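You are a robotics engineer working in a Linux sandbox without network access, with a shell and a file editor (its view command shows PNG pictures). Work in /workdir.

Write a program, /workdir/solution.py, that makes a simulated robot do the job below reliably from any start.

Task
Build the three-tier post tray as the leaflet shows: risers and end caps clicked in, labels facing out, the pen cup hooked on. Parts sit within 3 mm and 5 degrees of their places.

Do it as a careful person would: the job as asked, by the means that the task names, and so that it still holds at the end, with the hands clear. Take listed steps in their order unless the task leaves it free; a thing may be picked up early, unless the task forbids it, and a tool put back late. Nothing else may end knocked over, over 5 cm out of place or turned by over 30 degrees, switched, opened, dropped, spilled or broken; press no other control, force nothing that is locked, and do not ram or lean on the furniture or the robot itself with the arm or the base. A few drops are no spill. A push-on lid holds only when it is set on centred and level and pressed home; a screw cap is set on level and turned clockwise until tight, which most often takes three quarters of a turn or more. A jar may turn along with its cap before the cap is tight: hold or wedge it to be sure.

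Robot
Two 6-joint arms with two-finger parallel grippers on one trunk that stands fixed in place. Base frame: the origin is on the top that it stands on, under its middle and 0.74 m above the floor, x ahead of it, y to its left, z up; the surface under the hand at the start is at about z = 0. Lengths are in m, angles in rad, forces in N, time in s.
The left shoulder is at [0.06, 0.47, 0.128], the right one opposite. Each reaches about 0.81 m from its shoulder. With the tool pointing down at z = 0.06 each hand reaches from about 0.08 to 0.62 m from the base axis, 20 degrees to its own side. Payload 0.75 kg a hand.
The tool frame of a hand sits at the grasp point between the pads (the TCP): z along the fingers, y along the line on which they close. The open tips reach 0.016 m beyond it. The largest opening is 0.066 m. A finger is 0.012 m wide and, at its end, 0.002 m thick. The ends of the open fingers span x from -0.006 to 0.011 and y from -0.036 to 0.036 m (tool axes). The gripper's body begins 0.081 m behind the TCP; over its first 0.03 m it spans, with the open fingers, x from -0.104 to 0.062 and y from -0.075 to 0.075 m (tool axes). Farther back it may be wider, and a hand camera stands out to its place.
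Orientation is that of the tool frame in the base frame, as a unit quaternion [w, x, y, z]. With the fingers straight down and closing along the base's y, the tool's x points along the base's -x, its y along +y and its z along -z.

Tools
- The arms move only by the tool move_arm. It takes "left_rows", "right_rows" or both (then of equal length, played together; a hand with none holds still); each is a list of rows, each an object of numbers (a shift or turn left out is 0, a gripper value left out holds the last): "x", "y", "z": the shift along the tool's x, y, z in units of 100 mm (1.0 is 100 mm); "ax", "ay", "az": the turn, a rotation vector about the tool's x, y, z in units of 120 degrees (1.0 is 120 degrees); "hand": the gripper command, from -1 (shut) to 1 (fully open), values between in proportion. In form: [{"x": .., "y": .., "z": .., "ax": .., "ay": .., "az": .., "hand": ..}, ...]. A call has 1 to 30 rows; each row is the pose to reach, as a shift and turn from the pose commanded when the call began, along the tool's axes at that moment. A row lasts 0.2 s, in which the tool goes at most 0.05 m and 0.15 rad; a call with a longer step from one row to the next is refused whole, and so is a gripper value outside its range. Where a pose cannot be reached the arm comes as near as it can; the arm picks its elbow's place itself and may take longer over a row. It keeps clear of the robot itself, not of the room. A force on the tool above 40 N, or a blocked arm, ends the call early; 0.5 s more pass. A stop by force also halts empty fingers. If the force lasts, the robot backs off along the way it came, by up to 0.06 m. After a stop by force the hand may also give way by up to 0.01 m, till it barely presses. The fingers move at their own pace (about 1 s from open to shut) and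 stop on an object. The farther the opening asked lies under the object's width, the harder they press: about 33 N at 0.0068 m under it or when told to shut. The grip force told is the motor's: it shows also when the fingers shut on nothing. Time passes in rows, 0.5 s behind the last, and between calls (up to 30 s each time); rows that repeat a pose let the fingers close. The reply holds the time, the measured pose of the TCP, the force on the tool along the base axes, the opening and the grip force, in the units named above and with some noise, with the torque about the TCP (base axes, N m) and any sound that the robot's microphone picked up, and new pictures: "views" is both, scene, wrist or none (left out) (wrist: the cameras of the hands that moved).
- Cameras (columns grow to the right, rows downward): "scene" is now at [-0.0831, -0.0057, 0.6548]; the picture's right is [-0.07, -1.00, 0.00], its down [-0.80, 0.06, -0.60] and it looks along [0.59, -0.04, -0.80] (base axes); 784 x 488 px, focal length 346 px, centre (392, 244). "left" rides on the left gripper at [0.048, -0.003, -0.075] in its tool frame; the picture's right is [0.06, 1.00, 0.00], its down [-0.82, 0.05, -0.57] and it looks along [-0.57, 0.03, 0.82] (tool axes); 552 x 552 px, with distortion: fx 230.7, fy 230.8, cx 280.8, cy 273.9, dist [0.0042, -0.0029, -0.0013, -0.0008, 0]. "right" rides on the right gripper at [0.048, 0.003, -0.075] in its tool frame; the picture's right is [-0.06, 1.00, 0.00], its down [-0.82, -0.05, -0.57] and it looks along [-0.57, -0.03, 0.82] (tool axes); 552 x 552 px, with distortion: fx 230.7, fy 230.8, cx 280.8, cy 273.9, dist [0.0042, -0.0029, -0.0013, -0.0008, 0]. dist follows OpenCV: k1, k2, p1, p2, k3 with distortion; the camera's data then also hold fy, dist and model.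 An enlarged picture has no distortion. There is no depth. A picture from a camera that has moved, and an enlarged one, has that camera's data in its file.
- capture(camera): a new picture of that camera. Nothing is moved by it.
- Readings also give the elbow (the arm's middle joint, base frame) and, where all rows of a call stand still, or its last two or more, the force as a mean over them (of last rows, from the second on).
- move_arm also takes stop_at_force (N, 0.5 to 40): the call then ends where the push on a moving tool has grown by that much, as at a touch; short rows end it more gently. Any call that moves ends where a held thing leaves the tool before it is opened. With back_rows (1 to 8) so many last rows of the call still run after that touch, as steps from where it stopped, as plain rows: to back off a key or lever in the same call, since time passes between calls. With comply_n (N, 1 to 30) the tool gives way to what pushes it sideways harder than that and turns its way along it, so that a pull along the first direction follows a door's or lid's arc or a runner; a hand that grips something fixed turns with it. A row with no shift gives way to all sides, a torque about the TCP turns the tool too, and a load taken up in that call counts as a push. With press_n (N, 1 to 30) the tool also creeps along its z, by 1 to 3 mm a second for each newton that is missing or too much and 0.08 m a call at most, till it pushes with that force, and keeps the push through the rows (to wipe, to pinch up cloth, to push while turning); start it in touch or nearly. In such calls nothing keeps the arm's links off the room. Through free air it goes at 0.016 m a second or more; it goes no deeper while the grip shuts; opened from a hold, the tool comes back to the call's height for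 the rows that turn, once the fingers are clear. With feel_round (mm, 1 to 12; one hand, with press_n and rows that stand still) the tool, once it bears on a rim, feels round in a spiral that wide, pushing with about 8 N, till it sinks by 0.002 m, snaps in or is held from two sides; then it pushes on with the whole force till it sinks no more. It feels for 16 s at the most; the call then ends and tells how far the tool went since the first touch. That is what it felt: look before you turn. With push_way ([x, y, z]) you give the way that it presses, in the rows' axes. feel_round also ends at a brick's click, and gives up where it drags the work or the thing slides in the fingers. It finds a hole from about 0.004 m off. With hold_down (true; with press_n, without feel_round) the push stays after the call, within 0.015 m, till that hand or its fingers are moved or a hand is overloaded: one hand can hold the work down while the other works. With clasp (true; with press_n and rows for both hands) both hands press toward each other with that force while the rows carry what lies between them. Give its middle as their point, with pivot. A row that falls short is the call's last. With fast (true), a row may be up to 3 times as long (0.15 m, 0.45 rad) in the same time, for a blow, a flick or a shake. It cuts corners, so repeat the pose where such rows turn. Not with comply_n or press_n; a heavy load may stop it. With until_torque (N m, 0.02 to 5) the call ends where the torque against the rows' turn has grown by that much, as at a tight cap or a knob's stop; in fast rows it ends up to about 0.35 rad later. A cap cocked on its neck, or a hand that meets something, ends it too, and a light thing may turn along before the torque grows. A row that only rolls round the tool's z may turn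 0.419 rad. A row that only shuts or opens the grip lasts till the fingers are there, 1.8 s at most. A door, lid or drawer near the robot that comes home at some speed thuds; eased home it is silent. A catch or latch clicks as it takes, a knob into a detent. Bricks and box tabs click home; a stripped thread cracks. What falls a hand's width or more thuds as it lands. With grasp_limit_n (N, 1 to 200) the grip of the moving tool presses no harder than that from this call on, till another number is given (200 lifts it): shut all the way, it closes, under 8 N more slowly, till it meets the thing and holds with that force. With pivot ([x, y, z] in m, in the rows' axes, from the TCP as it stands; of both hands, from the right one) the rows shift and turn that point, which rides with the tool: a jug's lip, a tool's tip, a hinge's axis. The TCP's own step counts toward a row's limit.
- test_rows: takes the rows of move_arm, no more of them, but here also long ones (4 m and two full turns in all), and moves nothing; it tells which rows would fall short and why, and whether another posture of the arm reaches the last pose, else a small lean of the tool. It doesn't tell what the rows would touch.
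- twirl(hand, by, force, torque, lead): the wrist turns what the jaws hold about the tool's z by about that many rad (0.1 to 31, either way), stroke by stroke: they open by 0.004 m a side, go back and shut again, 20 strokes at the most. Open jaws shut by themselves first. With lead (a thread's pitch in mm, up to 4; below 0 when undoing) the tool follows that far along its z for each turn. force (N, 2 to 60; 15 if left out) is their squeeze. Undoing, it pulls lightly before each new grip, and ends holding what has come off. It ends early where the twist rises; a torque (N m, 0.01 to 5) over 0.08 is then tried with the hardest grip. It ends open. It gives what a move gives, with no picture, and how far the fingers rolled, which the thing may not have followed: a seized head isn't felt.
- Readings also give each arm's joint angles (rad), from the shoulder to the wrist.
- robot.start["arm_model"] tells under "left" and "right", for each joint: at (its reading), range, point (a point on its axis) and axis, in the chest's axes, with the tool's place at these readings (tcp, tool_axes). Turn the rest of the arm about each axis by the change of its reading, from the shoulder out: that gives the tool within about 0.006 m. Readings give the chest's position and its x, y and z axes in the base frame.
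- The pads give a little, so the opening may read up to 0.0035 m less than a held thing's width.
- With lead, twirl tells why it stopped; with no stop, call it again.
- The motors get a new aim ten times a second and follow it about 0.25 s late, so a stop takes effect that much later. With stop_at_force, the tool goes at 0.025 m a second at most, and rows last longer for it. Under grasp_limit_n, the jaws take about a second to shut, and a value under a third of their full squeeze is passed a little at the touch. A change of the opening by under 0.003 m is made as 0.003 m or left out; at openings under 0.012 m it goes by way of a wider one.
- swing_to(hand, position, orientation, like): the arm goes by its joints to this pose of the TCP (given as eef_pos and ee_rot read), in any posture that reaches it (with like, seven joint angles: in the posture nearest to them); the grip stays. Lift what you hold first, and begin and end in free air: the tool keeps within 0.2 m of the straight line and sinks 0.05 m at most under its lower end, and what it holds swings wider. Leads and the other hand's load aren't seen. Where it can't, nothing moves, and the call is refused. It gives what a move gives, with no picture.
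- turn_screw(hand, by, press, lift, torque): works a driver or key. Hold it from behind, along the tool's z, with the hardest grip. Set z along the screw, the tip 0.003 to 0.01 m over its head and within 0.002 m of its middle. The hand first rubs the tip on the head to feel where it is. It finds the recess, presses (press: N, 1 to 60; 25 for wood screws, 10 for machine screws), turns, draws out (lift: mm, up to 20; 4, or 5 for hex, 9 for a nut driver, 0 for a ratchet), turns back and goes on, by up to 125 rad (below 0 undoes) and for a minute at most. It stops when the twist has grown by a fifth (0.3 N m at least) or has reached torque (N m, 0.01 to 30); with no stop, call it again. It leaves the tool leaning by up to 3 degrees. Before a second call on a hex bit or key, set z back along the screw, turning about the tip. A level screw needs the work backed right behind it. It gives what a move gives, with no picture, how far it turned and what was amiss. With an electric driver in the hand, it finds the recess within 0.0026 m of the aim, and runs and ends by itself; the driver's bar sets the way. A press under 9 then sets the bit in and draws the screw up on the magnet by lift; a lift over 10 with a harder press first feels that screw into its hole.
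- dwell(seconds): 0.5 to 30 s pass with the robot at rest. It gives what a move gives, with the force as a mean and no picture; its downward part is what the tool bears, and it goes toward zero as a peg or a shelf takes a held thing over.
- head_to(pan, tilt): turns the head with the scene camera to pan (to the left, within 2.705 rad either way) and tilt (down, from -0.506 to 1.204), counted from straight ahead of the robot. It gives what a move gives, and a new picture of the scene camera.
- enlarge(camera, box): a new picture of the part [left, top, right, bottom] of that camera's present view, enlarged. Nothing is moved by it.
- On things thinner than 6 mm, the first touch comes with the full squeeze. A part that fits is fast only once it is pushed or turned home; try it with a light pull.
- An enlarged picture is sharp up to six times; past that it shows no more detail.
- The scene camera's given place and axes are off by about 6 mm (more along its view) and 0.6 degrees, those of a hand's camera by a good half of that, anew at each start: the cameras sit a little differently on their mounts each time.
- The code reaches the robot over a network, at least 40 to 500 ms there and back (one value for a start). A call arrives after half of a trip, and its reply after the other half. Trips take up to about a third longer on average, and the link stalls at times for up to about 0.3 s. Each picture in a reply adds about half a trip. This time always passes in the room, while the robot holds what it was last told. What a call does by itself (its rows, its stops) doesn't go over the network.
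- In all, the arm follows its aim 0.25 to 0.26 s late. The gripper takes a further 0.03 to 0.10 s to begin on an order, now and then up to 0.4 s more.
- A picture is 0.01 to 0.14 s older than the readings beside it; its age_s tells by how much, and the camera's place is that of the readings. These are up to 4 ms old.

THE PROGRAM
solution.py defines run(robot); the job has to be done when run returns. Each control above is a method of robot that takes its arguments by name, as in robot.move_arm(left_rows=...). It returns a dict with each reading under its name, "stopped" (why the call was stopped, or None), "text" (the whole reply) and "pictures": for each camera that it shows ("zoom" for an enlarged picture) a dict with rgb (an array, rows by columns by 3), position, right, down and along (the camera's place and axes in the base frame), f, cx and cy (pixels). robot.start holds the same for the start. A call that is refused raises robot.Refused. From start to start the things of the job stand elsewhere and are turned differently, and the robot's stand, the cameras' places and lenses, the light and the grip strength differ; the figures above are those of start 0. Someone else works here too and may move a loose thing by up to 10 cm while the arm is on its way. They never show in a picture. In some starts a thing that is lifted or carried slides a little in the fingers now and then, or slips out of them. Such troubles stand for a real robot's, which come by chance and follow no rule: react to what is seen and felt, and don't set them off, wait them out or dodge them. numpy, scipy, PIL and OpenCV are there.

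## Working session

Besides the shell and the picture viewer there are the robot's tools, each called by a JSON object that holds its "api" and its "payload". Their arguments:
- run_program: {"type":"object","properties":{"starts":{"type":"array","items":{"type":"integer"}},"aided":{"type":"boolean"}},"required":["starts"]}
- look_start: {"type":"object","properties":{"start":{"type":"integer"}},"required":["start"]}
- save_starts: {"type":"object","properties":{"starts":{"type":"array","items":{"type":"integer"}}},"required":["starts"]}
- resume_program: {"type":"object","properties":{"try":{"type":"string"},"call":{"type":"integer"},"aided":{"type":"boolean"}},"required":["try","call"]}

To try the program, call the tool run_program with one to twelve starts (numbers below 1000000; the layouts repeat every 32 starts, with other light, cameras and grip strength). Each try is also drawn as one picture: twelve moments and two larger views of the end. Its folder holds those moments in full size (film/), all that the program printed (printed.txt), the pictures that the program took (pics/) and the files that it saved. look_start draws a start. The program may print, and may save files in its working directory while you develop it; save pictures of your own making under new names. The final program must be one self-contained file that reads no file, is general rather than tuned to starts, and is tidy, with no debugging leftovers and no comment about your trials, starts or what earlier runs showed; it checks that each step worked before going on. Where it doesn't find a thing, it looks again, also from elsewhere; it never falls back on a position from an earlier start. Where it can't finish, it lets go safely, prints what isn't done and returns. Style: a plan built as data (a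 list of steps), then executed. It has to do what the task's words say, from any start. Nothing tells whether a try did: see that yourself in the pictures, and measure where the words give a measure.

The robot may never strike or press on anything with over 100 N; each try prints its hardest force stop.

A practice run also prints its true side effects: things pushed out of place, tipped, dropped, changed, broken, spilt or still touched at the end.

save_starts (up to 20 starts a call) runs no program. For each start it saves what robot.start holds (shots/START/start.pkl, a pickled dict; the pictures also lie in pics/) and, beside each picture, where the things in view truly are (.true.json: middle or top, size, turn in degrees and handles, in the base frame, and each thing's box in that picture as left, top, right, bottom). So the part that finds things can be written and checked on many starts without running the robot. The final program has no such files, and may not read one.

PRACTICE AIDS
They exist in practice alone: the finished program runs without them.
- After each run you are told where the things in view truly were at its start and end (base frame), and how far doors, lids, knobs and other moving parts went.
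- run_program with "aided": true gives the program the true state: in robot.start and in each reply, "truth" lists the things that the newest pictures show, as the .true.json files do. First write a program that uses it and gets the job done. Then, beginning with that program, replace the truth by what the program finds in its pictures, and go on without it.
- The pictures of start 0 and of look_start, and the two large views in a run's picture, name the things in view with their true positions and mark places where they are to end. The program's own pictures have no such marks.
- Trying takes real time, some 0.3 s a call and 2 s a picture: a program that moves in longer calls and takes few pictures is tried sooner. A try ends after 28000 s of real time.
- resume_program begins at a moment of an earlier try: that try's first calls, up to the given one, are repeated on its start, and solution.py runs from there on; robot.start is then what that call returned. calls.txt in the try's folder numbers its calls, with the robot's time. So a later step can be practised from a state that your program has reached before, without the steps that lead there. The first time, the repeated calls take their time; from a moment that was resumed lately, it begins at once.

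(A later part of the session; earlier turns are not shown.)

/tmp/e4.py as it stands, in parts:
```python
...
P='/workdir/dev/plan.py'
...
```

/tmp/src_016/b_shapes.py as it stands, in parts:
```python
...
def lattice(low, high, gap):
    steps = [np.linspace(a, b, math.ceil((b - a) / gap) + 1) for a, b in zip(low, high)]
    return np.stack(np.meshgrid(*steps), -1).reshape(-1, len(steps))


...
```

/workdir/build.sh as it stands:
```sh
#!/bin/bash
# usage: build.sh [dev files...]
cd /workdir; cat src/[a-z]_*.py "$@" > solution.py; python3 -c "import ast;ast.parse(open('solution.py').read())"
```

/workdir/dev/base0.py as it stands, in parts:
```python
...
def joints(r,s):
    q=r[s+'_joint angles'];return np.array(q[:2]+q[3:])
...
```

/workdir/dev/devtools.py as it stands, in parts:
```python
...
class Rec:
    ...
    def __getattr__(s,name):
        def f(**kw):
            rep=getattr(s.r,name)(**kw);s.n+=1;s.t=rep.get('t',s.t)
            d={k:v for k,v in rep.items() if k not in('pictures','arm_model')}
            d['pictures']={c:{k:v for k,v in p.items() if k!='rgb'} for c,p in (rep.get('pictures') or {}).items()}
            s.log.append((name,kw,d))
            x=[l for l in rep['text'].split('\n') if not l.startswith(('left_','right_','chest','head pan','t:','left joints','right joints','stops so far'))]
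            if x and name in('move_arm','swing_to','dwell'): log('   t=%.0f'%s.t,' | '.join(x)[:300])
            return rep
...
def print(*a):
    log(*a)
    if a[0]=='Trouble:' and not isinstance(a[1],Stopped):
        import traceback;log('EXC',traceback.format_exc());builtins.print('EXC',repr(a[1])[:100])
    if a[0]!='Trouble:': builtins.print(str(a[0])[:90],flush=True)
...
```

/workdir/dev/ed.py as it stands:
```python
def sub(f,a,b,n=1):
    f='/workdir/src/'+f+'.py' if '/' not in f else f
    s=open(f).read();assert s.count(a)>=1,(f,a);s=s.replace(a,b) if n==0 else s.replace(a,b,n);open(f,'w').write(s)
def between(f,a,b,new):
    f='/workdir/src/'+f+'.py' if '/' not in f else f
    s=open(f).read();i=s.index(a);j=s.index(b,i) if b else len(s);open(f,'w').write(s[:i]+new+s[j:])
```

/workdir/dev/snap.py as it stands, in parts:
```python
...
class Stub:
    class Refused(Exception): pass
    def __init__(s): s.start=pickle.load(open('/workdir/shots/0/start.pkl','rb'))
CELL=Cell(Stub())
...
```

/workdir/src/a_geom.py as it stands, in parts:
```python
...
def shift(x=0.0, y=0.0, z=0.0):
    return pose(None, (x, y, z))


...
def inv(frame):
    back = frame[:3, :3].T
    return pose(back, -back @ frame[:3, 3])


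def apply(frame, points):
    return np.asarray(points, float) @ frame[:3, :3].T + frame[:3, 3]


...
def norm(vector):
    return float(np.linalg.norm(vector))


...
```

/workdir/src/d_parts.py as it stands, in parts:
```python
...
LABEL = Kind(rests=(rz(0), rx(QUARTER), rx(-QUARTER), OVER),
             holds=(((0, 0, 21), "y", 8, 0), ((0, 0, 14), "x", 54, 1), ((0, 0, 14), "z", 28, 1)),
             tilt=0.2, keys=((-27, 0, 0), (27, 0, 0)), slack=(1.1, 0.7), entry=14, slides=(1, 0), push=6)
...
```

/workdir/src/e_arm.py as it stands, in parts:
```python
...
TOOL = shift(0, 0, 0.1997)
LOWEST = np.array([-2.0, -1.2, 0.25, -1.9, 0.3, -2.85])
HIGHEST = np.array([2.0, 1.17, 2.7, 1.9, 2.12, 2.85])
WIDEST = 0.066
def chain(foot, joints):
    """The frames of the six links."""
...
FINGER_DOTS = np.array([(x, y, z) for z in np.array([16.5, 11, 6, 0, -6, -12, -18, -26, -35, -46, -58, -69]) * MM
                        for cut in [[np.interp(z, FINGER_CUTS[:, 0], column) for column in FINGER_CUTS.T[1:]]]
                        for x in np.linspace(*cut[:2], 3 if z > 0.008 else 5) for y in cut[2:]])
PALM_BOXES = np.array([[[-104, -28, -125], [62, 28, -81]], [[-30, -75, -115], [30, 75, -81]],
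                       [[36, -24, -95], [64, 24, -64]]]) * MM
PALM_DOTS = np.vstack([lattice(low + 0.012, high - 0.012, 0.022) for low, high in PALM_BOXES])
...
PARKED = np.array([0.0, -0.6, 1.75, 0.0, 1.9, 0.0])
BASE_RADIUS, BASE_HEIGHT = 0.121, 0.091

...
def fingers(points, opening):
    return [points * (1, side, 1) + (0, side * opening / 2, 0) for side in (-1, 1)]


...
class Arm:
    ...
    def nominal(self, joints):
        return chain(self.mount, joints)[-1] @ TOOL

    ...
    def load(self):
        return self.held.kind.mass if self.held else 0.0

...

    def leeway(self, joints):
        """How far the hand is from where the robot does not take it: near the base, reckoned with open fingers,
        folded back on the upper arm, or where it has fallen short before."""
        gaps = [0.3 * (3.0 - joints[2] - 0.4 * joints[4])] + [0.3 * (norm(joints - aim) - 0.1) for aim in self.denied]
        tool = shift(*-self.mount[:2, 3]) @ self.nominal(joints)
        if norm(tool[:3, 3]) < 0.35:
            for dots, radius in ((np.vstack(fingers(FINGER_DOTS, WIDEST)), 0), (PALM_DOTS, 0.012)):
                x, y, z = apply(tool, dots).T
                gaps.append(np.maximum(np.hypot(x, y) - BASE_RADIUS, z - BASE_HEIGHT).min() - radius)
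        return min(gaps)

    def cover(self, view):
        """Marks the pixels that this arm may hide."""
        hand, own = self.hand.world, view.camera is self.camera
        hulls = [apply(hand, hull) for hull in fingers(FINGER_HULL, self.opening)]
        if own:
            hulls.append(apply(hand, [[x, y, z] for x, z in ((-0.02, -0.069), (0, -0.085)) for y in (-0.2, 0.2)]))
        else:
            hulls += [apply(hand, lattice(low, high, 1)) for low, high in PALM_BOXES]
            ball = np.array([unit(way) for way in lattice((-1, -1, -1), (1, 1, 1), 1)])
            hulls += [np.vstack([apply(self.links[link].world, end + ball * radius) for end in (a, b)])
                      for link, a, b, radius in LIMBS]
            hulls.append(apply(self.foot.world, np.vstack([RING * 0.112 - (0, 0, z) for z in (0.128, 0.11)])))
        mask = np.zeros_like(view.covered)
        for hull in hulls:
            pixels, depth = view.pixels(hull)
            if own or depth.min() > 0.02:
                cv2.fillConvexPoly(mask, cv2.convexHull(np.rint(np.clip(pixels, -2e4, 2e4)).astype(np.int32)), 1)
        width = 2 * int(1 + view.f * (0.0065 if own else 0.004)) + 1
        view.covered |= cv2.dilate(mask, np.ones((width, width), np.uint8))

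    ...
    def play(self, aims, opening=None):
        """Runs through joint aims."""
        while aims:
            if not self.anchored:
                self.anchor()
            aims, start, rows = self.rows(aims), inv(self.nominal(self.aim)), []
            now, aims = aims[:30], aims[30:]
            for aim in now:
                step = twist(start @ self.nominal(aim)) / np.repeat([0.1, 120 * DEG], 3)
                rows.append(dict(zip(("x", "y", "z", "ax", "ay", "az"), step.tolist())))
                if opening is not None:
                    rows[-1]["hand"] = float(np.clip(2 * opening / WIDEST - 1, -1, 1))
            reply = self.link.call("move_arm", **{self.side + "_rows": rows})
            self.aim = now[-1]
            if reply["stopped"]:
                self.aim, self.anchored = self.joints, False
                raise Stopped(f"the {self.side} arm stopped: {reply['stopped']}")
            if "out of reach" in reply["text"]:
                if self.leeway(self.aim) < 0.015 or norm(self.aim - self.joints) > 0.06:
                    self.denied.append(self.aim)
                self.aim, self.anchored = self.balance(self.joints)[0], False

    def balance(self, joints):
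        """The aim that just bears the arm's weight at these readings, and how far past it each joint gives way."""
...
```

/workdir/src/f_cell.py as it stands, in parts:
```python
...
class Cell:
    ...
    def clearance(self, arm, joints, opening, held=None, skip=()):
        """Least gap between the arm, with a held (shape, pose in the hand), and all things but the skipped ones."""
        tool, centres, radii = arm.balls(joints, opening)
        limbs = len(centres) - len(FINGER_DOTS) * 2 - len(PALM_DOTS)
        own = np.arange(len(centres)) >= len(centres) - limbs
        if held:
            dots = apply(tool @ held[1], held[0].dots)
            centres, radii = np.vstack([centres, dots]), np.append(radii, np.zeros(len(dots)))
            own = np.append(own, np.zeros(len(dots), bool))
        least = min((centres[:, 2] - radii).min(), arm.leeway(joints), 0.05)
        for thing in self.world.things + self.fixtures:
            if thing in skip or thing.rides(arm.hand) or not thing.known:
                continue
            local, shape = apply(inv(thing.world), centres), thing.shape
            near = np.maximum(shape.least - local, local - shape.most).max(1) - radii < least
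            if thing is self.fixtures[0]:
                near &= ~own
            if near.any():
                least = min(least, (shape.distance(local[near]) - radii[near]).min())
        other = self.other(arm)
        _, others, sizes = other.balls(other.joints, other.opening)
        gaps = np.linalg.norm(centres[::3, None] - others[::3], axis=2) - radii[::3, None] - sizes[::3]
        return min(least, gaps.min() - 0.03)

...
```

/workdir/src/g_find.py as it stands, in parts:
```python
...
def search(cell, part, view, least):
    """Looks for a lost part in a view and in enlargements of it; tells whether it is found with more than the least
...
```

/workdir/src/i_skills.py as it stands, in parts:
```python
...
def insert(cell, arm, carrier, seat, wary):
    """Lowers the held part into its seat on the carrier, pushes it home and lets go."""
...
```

{"api": "run_program", "payload": {"starts": [4]}}

```text
start 4: the program ran to its end; ended at 73 s after 338 calls; force stops 0; side effects: none; picture: runs/017_start4/film.png
truly, at the start (base frame, m): black bottom tray middle [0.309, 0.106, 0.018], turned -4.0 degrees; blue middle tray middle [0.416, 0.369, 0.016], turned -92.0 degrees; orange top tray middle [0.504, -0.324, 0.016], turned -78.0 degrees; green label middle [0.334, -0.117, 0.014], turned -153.0 degrees; yellow label middle [0.16, -0.115, 0.014], turned 82.0 degrees; red label middle [0.195, -0.334, 0.014], turned 69.0 degrees; white divider middle [0.258, -0.25, 0.027], turned 0.0 degrees; white divider middle [0.289, -0.25, 0.027], turned 0.0 degrees; grey pen cup middle [0.557, -0.042, 0.035], turned 84.0 degrees; silver riser middle [0.283, 0.473, 0.044], turned -90.0 degrees; silver riser middle [0.283, 0.428, 0.044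], turned -90.0 degrees; silver riser middle [0.283, 0.383, 0.044], turned -90.0 degrees; silver riser middle [0.283, 0.338, 0.044], turned -90.0 degrees; silver riser middle [0.283, 0.293, 0.044], turned -90.0 degrees; silver riser middle [0.283, 0.248, 0.044], turned -90.0 degrees; silver riser middle [0.235, 0.473, 0.044], turned -90.0 degrees
truly, at the end (base frame, m): black bottom tray middle [0.309, 0.106, 0.018], turned -4.0 degrees; blue middle tray middle [0.416, 0.369, 0.016], turned -92.0 degrees; orange top tray middle [0.504, -0.324, 0.016], turned -78.0 degrees; green label middle [0.334, -0.117, 0.014], turned -153.0 degrees; yellow label middle [0.16, -0.115, 0.014], turned 82.0 degrees; red label middle [0.195, -0.334, 0.014], turned 69.0 degrees; white divider middle [0.258, -0.25, 0.027], turned 0.0 degrees; white divider middle [0.289, -0.25, 0.027], turned 0.0 degrees; grey pen cup middle [0.557, -0.042, 0.035], turned 84.0 degrees; silver riser middle [0.283, 0.473, 0.044], turned -90.0 degrees; silver riser middle [0.283, 0.428, 0.044], turned -90.0 degrees; silver riser middle [0.283, 0.383, 0.044], turned -90.0 degrees; silver riser middle [0.283, 0.338, 0.044], turned -90.0 degrees; silver riser middle [0.283, 0.293, 0.044], turned -90.0 degrees; silver riser middle [0.283, 0.248, 0.044], turned -90.0 degrees; silver riser middle [0.235, 0.473, 0.044], turned -90.0 degrees
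```

```bash
cd /workdir; cat > /tmp/q2.py <<'E'
import sys,re;sys.path.insert(0,'/workdir/dev')
from snap import *
T=pickle.load(open('/workdir/runs/017_start4/tests.pkl','rb'));arm=CELL.arms[1]
tab={}
for op,z,yaw,slant,way,text in T:
    m=re.search(r'\(row (\d+): ([^;]*)',text);rs=np.linspace(185,110,26)
    k=int(m[1])-5 if m else len(way)-4
    lw=[arm.leeway(q) for q in way[4:]]
    km=next((i for i,x in enumerate(lw) if x<0),len(lw))
    tab[op,z,yaw,slant]='%3d%s/%3d'%(rs[max(k-1,0)] if k>0 else 999,'' + ('b' if m and 'body' in m[2] else '?' if m else '-'),rs[km-1] if km else 999)
for op,z in sorted({k[:2] for k in tab}):
    builtins_print=__builtins__.print
    builtins_print(op,z,'(last good r real / model) slant -0.6 .. 0.6')
    for yaw in range(0,360,15):
        if yaw<=180: builtins_print('  %3d'%yaw,'  '.join(tab.get((op,z,yaw,s),'        ') for s in(-.6,-.3,0,.3,.6)))
E
python3 /tmp/q2.py
```

```text
0.02 0.021 (last good r real / model) slant -0.6 .. 0.6
    0 122b/131  128b/149  143b/999  999b/999          
   15 125b/140  131b/149  146b/999  999b/999          
   30 131b/149  140b/152  155b/185  999b/999  999b/999
   45 134b/155  146b/167  161b/179  173b/999  999b/999
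   60 140b/164  152b/176  161b/185  167b/999  999b/999
   75 149b/173  155b/179  158b/185  158b/999  999b/999
   90 167b/999  158b/182  155b/182  155b/182  176b/999
  105 999b/999  161b/999  155b/185  155b/179  149b/176
  120 999b/999  167b/999  161b/185  152b/176  143b/167
  135 999b/999  179b/999  161b/179  149b/167  137b/155
  150 999b/999  999b/999  999?/173  999?/155  999?/155
  165           999b/999  999?/173                    
  180                                                 
0.02 0.037 (last good r real / model) slant -0.6 .. 0.6
    0 131b/131  128b/152  140b/176  158b/999  999b/999
   15 134b/140  131b/152  146b/176  161b/999  999b/999
   30 134b/149  137b/155  155b/176  170b/999  999b/999
   45 137b/155  146b/167  158b/179  173b/999  182b/999
   60 140b/164  152b/176  161b/185  167b/999  170b/999
   75 146b/173  152b/179  158b/182  158b/999  158b/999
   90 155b/999  152b/179  152b/179  152b/179  152b/999
  105 167b/999  155b/999  155b/182  152b/179  149b/176
  120 167b/999  167b/999  158b/185  152b/176  143b/167
  135 999b/999  170b/999  158b/179  146b/167  137b/155
  150 999b/999  999?/999  999?/176  999?/155  999?/149
  165 999b/999  999b/999  999?/176                    
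  180                                                 
0.066 0.037 (last good r real / model) slant -0.6 .. 0.6
    0 125b/131  122b/152  134b/176  149b/999  999b/999
   15 131b/140  128b/152  143b/176  158b/999  999b/999
   30 140b/149  140b/155  155b/176  173b/999  999b/999
   45 149b/155  152b/167  170b/179  999b/999  999b/999
   60 155b/164  167b/176  179b/185  999b/999  999b/999
   75 167b/173  173b/179  179b/182  182b/999  182b/999
   90 173b/999  173b/179  173b/179  173b/179  173b/999
  105 179b/999  179b/999  179b/182  176b/179  170b/176
  120 999b/999  999b/999  179b/185  170b/176  161b/167
  135 999b/999  999b/999  173b/179  158b/167  149b/155
  150 999b/999  999?/999  999?/176  999?/155  999?/149
  165 999b/999  999b/999  999?/176                    
  180                                                 
```

```bash
cd /workdir; cat > /tmp/q3.py <<'E'
import sys,re;sys.path.insert(0,'/workdir/dev')
from snap import *
from builtins import print
from scipy.optimize import differential_evolution,minimize
D=[(0.066,w,t) for w,t in pickle.load(open('/workdir/runs/016_start4/tests.pkl','rb'))]+[(o,w,t) for o,_,_,_,w,t in pickle.load(open('/workdir/runs/017_start4/tests.pkl','rb'))]
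S=[]
for op,way,text in D:
    m=re.search(r'\(row (\d+): ([^;]*)',text)
    if m and 'body' not in m[2]: continue
    k=int(m[1])-1 if m else len(way)
    if k>4: S.append((op,way[k-1],1))
    if m and k>=4: S.append((op,way[k],-1))
S=[s for s in S if s[1][2]<3.0]
y=np.array([s[2] for s in S]);Q=np.array([s[1] for s in S]);print(len(S),(y>0).sum())
F=[];Pm=[];FU=[];PU=[]
corners=np.vstack([lattice(l,h,0.02) for l,h in PALM_BOXES])
for op,q,_ in S:
    fr=chain(shift(z=.1282),q);T=fr[-1]@TOOL
    f=apply(T,np.vstack(fingers(FINGER_DOTS,op)));p=apply(T,PALM_DOTS)
    F.append(f);Pm.append(p);FU.append(apply(inv(fr[1]),f));PU.append(apply(inv(fr[1]),p))
F,Pm,FU,PU=map(np.array,(F,Pm,FU,PU))
rz_=lambda P:(np.hypot(P[...,0],P[...,1]),P[...,2])
Fr,Fz=rz_(F);Pr,Pz=rz_(Pm)
def gaps(x):
    R,H,sl,pr,R2,cx,top=x
    def base(r,z): return np.maximum(r-(R-sl*z),z-H).min(1)
    def upper(P): 
        z=np.clip(P[...,2],0,top);return (np.sqrt((P[...,0]-cx*z/.3)**2+P[...,1]**2+(P[...,2]-z)**2)-R2).min(1)
    return np.stack([base(Fr,Fz),base(Pr,Pz)-pr,upper(PU)-pr,upper(FU)])
def loss(x):
    g=gaps(x).min(0);return np.mean(np.minimum(np.maximum(-g*y,0)*1e3,12)**1.5)
r=differential_evolution(loss,[(.09,.16),(.06,.14),(0,.6),(0,.03),(.03,.11),(-.05,.06),(0,.3)],maxiter=25,popsize=8,seed=1,polish=False)
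r=minimize(loss,r.x,method='Nelder-Mead',options=dict(maxfev=400))
print(np.round(r.x*1e3,1),r.fun);G=gaps(r.x);g=G.min(0)*1e3;w=G.argmin(0)
for k in range(4):
    for s in(1,-1):
        a=g[(w==k)&(y==s)]
        if len(a): print(k,s,len(a),np.percentile(a,[0,5,25,50,75,95,100]).round(1))
i=np.argsort(-g*(y<0))[:12]
for k in i: print(S[k][0],Q[k].round(2),(G[:,k]*1e3).round())
E
OMP_NUM_THREADS=1 python3 /tmp/q3.py
```

```text
1147 642
[114.6  88.3  -0.5   4.9  48.1 -68.9 102.5] 2.581765525152871
0 1 455 [-86.2 -10.5   0.2   2.5   5.6  53.2 121.8]
0 -1 377 [-97.3 -26.1  -5.5  -1.6   0.5   2.2   8.2]
1 1 176 [-49.   -8.6   0.7   4.3  11.3  39.4  67.7]
1 -1 126 [-57.1 -19.9  -7.7  -3.6   1.2   7.4  19.8]
2 1 5 [-5.2 -2.8  7.1 56.8 88.1 96.3 98.3]
2 -1 2 [-8.2 -8.  -7.4 -6.7 -6.  -5.4 -5.2]
3 1 6 [34.  34.9 47.2 82.6 91.8 97.2 98.7]
0.066 [-0.03  0.4   2.39  0.56  1.12  2.63] [ 46.  20.  98. 166.]
0.066 [ 0.88  0.47  2.39 -0.87  1.62 -1.52] [ 55.  17. 101. 126.]
0.066 [0.77 0.12 2.6  0.83 0.5  1.88] [ 82.  17. 105. 174.]
0.066 [-0.12  0.22  2.58 -0.83  1.08 -0.58] [ 14.  10.  88. 103.]
0.066 [-0.07  0.07  2.62 -0.97  0.58 -1.9 ] [ 91.  10.  94. 174.]
0.066 [ 0.54 -0.08  2.61  0.64  0.68  1.97] [ 64.   9.  82. 142.]
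0.066 [-0.23  0.2   2.6  -0.44  0.7   2.03] [  8.  10.  98. 117.]
0.02 [ 1.38 -0.25  2.71 -0.63  1.06 -0.73] [ 8. 11. 43. 78.]
0.066 [ 0.67 -0.57  2.82 -0.3   0.41 -1.07] [16.  7. 59. 90.]
0.066 [0.56 0.23 2.49 0.83 1.16 2.04] [ 71.   7.  81. 149.]
0.066 [-0.09 -0.02  2.6   0.05  0.54  2.7 ] [ 61.   7.  80. 155.]
0.066 [0.63 0.14 2.65 0.52 0.58 0.7 ] [ 13.   6.  95. 120.]
```

```bash
cd /workdir; cat >> /tmp/q3.py <<'E'
E
sed -i '/^r=differential/,$d' /tmp/q3.py; cat >> /tmp/q3.py <<'E'
x=np.array([114.6,88.3,0,4.9,48.1,-68.9,102.5])*1e-3
G=gaps(x);g=G.min(0)*1e3
i=np.argsort(g*(y>0))[:14]
for k in i:
    T=chain(shift(z=.1282),Q[k])[-1]@TOOL
    print(S[k][0],Q[k].round(2),(G[:,k]*1e3).round(),(T[:3,3]*1e3).round())
print([t[:150] for o,w,t in D if not re.search(r'\(row (\d+): ([^;]*)',t)][:400:12])
import matplotlib
E
OMP_NUM_THREADS=1 python3 /tmp/q3.py 2>&1 | cut -c1-1500
```

```text
1147 642
0.066 [ 1.33  0.36  2.8  -0.05  0.46  1.36] [-86. -69.  58.  88.] [ 19.  63. -90.]
0.066 [-0.43  0.47  2.75  0.12  0.53 -1.  ] [-77. -53.  72.  96.] [ 55. -11. -94.]
0.066 [-0.08  0.43  2.8  -0.81  0.41 -0.99] [-64. -59.  78. 110.] [  79.  -64. -101.]
0.066 [ 0.71  0.37  2.75  0.38  0.55 -0.05] [-59. -47.  74. 121.] [ 34.  81. -87.]
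0.066 [ 0.38  0.49  2.6  -0.17  0.69  1.58] [-57. -26.  90. 108.] [ 93.  14. -94.]
0.066 [-0.48  0.48  2.71 -0.7   0.77  1.3 ] [-28. -49.  78. 106.] [  14. -109.  -71.]
0.066 [ 0.22  0.49  2.6  -0.37  0.69  2.13] [-46. -22.  93. 112.] [105. -23. -95.]
0.066 [ 0.07  0.43  2.67 -0.95  0.7  -1.45] [ 11. -44.  93. 131.] [129. -95. -80.]
0.066 [-0.21  0.29  2.55 -0.34  1.29 -2.49] [-40.  -3.  41.  79.] [ 61. -78.   6.]
0.066 [ 0.68  0.43  2.59 -0.22  0.66  2.11] [-35. -14.  96. 115.] [107.  51. -92.]
0.066 [ 0.18  0.4   2.69 -0.69  0.82  0.82] [-30. -35.  80. 129.] [ 98. -77. -61.]
0.066 [ 1.41  0.31  2.75  0.71  0.57 -1.17] [ -3. -32.  81. 122.] [-53. 116. -78.]
0.066 [ 1.25  0.24  2.77 -0.51  0.44  0.89] [ -6. -32.  79. 127.] [ 77.  99. -81.]
0.066 [-0.45  0.49  2.48 -0.41  1.14  0.25] [-30.   2.  99. 124.] [  55. -107.  -42.]
['every row is in reach', 'every row is in reach', 'every row is in reach', 'every row is in reach', 'every row is in reach', 'every row is in reach', 'every row is in reach', 'every row is in reach', 'every row is in reach', 'every row is in reach', 'every row is in reach', 'every row is in reach']
Traceback (most recent call last):
  File "/tmp/q3.py", line 39, in <module>
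    import matplotlib
ModuleNotFoundError: No module named 'matplotlib'
```

```bash
cd /workdir; sed -i '/^x=np.array(\[114/,$d' /tmp/q3.py; sed -i 's/^S=\[s for s in S if s\[1\]\[2\]<3.0\]/S=[s for s in S if s[1][2]<3.0 and (chain(shift(z=.1282),s[1])[-1]@TOOL)[2,3]>0.005]/' /tmp/q3.py; cat >> /tmp/q3.py <<'E'
def gaps(x):
    R,H,pr,R2,H2=x
    def base(r,z,R,H): 
        a,b=r-R,z-H
        return (np.hypot(np.maximum(a,0),np.maximum(b,0))+np.minimum(np.maximum(a,b),0)).min(1)
    return np.stack([base(Fr,Fz,R,H),base(Pr,Pz,R,H)-pr,base(Pr,Pz,R2,H2)-pr])
r=differential_evolution(loss,[(.09,.16),(.06,.14),(0,.03),(.03,.11),(.1,.25)],maxiter=25,popsize=8,seed=1,polish=False)
r=minimize(loss,r.x,method='Nelder-Mead',options=dict(maxfev=400))
print(np.round(r.x*1e3,1),r.fun);G=gaps(r.x);g=G.min(0)*1e3;w=G.argmin(0)
for k in range(3):
    for s in(1,-1):
        a=g[(w==k)&(y==s)]
        if len(a): print(k,s,len(a),np.percentile(a,[0,5,25,50,75,95,100]).round(1))
for k in np.argsort(-g*(y<0))[:14]:
    T=chain(shift(z=.1282),Q[k])[-1]@TOOL
    print(S[k][0],Q[k].round(2),(G[:,k]*1e3).round(),(T[:3,3]*1e3).round(),np.round(T[2,:3],2))
E
OMP_NUM_THREADS=1 python3 /tmp/q3.py 2>&1 | cut -c1-200
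```

```text
924 533
[114.9  88.9   4.6  57.9 111.6] 1.2918396055254022
0 1 416 [-40.4  -4.7   0.4   3.    6.1  69.7 146.8]
0 -1 327 [-49.   -9.8  -4.2  -1.3   0.4   1.9   7.6]
1 1 113 [-15.4  -6.2   0.9   6.   16.7  60.6 114.6]
1 -1 63 [-17.2 -11.9  -6.7  -1.9   1.6   6.8  17.4]
2 1 4 [  0.7   1.3   3.9   7.2  33.8  92.6 107.3]
2 -1 1 [-1.6 -1.6 -1.6 -1.6 -1.6 -1.6 -1.6]
0.066 [ 0.88  0.47  2.39 -0.87  1.62 -1.52] [57. 17. 74.] [212.  16.  54.] [ 0.27  0.95 -0.14]
0.02 [ 1.38 -0.25  2.71 -0.63  1.06 -0.73] [ 8. 10. 33.] [125. 106.  37.] [ 0.56  0.   -0.83]
0.066 [0.56 0.23 2.49 0.83 1.16 2.04] [70.  7. 64.] [ 72. 204.  10.] [-0.06 -0.78 -0.62]
0.066 [ 0.67 -0.57  2.82 -0.3   0.41 -1.07] [15.  7. 48.] [183. 116.  50.] [-0.   -0.49 -0.87]
0.02 [ 0.12 -0.08  2.61  0.58  1.05 -2.56] [24.  7. 54.] [132. 111.  21.] [-0.56  0.   -0.83]
0.02 [ 0.12 -0.08  2.61  0.58  1.05  0.59] [24.  7. 54.] [132. 111.  21.] [ 0.56  0.   -0.83]
0.066 [ 0.38 -0.29  2.7   0.04  0.59  1.4 ] [16.  7. 59.] [185.  78.  13.] [-0.    0.14 -0.99]
0.066 [ 0.25 -0.36  2.73  0.45  0.69 -1.92] [ 6.  7. 49.] [167.  99.  25.] [-0.27 -0.13 -0.95]
0.02 [ 1.06 -0.32  2.71 -0.36  0.89  2.18] [ 5. 11. 30.] [119. 100.  21.] [-0.3   0.   -0.96]
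0.02 [ 1.06 -0.32  2.71 -0.36  0.89 -0.96] [ 5. 11. 30.] [119. 100.  21.] [ 0.3   0.   -0.96]
0.02 [ 1.39 -0.26  2.71 -0.63  1.06  2.42] [ 5. 10. 31.] [123. 104.  37.] [-0.56  0.   -0.83]
0.066 [0.3  0.02 2.58 0.97 1.08 1.92] [80.  5. 58.] [131. 194.  38.] [ 0.19 -0.73 -0.66]
0.02 [ 1.34 -0.2   2.65 -0.52  1.13 -0.6 ] [ 4. 10. 36.] [116.  98.  37.] [ 0.56  0.   -0.83]
0.066 [ 0.73 -0.47  2.8   0.34  0.41 -1.78] [20.  3. 55.] [144. 165.  37.] [-0.16 -0.4  -0.9 ]
```

```bash
cd /workdir; python3 - <<'E'
import pickle
s=pickle.load(open('shots/0/start.pkl','rb'));m=s['arm_model']['right']
print([j['range'] for j in (m['joints'] if isinstance(m,dict) else m)])
import sys;sys.path.insert(0,'/workdir/dev')
from ed import *
between('e_arm','    def leeway(','    def cover(','''    def leeway(self, joints, opening):
        """How far the hand is from where the robot does not take it: near the base, or where it has fallen short."""
        gaps = [0.3 * (norm(joints - aim) - 0.1) for aim in self.denied]
        if joints[2] > 1.9:
            tool = shift(*-self.mount[:2, 3]) @ self.nominal(self.balance(joints)[0])
            for dots, radius in ((np.vstack(fingers(FINGER_DOTS, opening)), 0), (PALM_DOTS, 0.011)):
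                x, y, z = apply(tool, dots).T
                gaps.append(np.maximum(np.hypot(x, y) - BASE_RADIUS, z - BASE_HEIGHT).min() - radius)
        return min(gaps, default=1.0)

''')
sub('e_arm','BASE_RADIUS, BASE_HEIGHT = 0.121, 0.091','BASE_RADIUS, BASE_HEIGHT = 0.117, 0.09')
sub('e_arm','self.leeway(self.aim) <','self.leeway(self.aim, self.opening) <')
sub('f_cell','arm.leeway(joints)','arm.leeway(joints, opening)')
sub('e_arm','[2.0, 1.17, 2.7, 1.9','[2.0, 1.17, 2.87, 1.9')
sub('d_parts','''holds=(((0, 0, 21), "y", 8, 0), ((0, 0, 14), "x", 54, 1), ((0, 0, 14), "z", 28, 1)),''','''holds=(((0, 0, 21), "y", 8, 0), ((-19, 0, 21), "y", 8, 0.9), ((19, 0, 21), "y", 8, 0.9),
                    ((0, 0, 14), "x", 54, 1), ((0, 0, 14), "z", 28, 1)),''')
E
./build.sh dev/devtools.py; (OMP_NUM_THREADS=1 python3 dev/plan.py 3 12 14 > /tmp/p1.txt 2>&1 & OMP_NUM_THREADS=1 python3 dev/plan.py 6 9 19 > /tmp/p2.txt 2>&1; wait); cat /tmp/p1.txt /tmp/p2.txt
```

```text
3 106s <site [-5.0 -30.0 10.0] 1.3566 0.0268> LAY-blaL1.8 LAY-greR5.0 greR1.1 blutL1.0 yelR1.0 oratR1.4 <Trouble: no hand gets at the red label>*10 divR1.2*2 penR2.1 endL2.2 endL1.7 endL1.4 endL1.8 <Trouble: no hand gets at the red label>*10 <Not done: red label on the orange tray>
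12 140s <site [0.0 0.0 0.0] 0.0937 0.057> LAY-blaL1.1 greR1.1 blutL0.9 risL4.7 risL6.1 <Trouble: no hand gets at the yellow label>*10 oratR1.5 redR1.6 divR1.6 divR1.5 penL2.7 endL2.1 endL1.8 endL2.7 LAY-endL7.4 endL3.8 <Trouble: no hand gets at the yellow label>*10 <Not done: yellow label on the blue tray>
14 95s <site [-5.0 -30.0 10.0] 1.3566 0.0268> LAY-blaL1.7 greR1.0 blutL1.0 <Trouble: no hand gets at the yellow label>*10 oratR1.4 redR1.2 divR1.2*2 penR4.1 endL2.2 endL1.7 endL1.4 endL1.8 <Trouble: no hand gets at the yellow label>*10 <Not done: yellow label on the blue tray>
6 102s <site [0.0 5.0 0.0] 0.1202 0.0537> LAY-blaL1.2 greR1.0 blutL1.1 <Trouble: no hand gets at the yellow label>*10 oratR1.6 redR1.3 divR1.6 divR1.4 penR1.8 endL2.0 endL1.7 endL1.4 endL1.5 <Trouble: no hand gets at the yellow label>*10 <Not done: yellow label on the blue tray>
9 136s <site [0.0 5.0 0.0] 1.1202 0.0537> LAY-redR3.2 LAY-blaL1.3 <Trouble: no hand gets at the green label>*10 blutL0.9 yelR1.0 oratR2.1 redR1.3 divR1.6 divR1.4 LAY-penL4.4 penL2.3 endL2.0 endL1.7 endL1.4 endL1.5 <Trouble: no hand gets at the green label>*10 <Not done: green label on the black tray>
19 86s <site [0.0 -10.0 5.0] 0.2686 0.0459> LAY-blaL1.0 greR1.0 blutL0.9 <Trouble: no hand gets at the yellow label>*10 oratR1.5 redR1.3 divR1.4 divR1.3 LAY-penR3.5 penR1.9 endL2.1 endL1.7 endL1.4 endL1.5 <Trouble: no hand gets at the yellow label>*10 <Not done: yellow label on the blue tray>Traceback (most recent call last):
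  File "<stdin>", line 3, in <module>
KeyError: 'joints'
```

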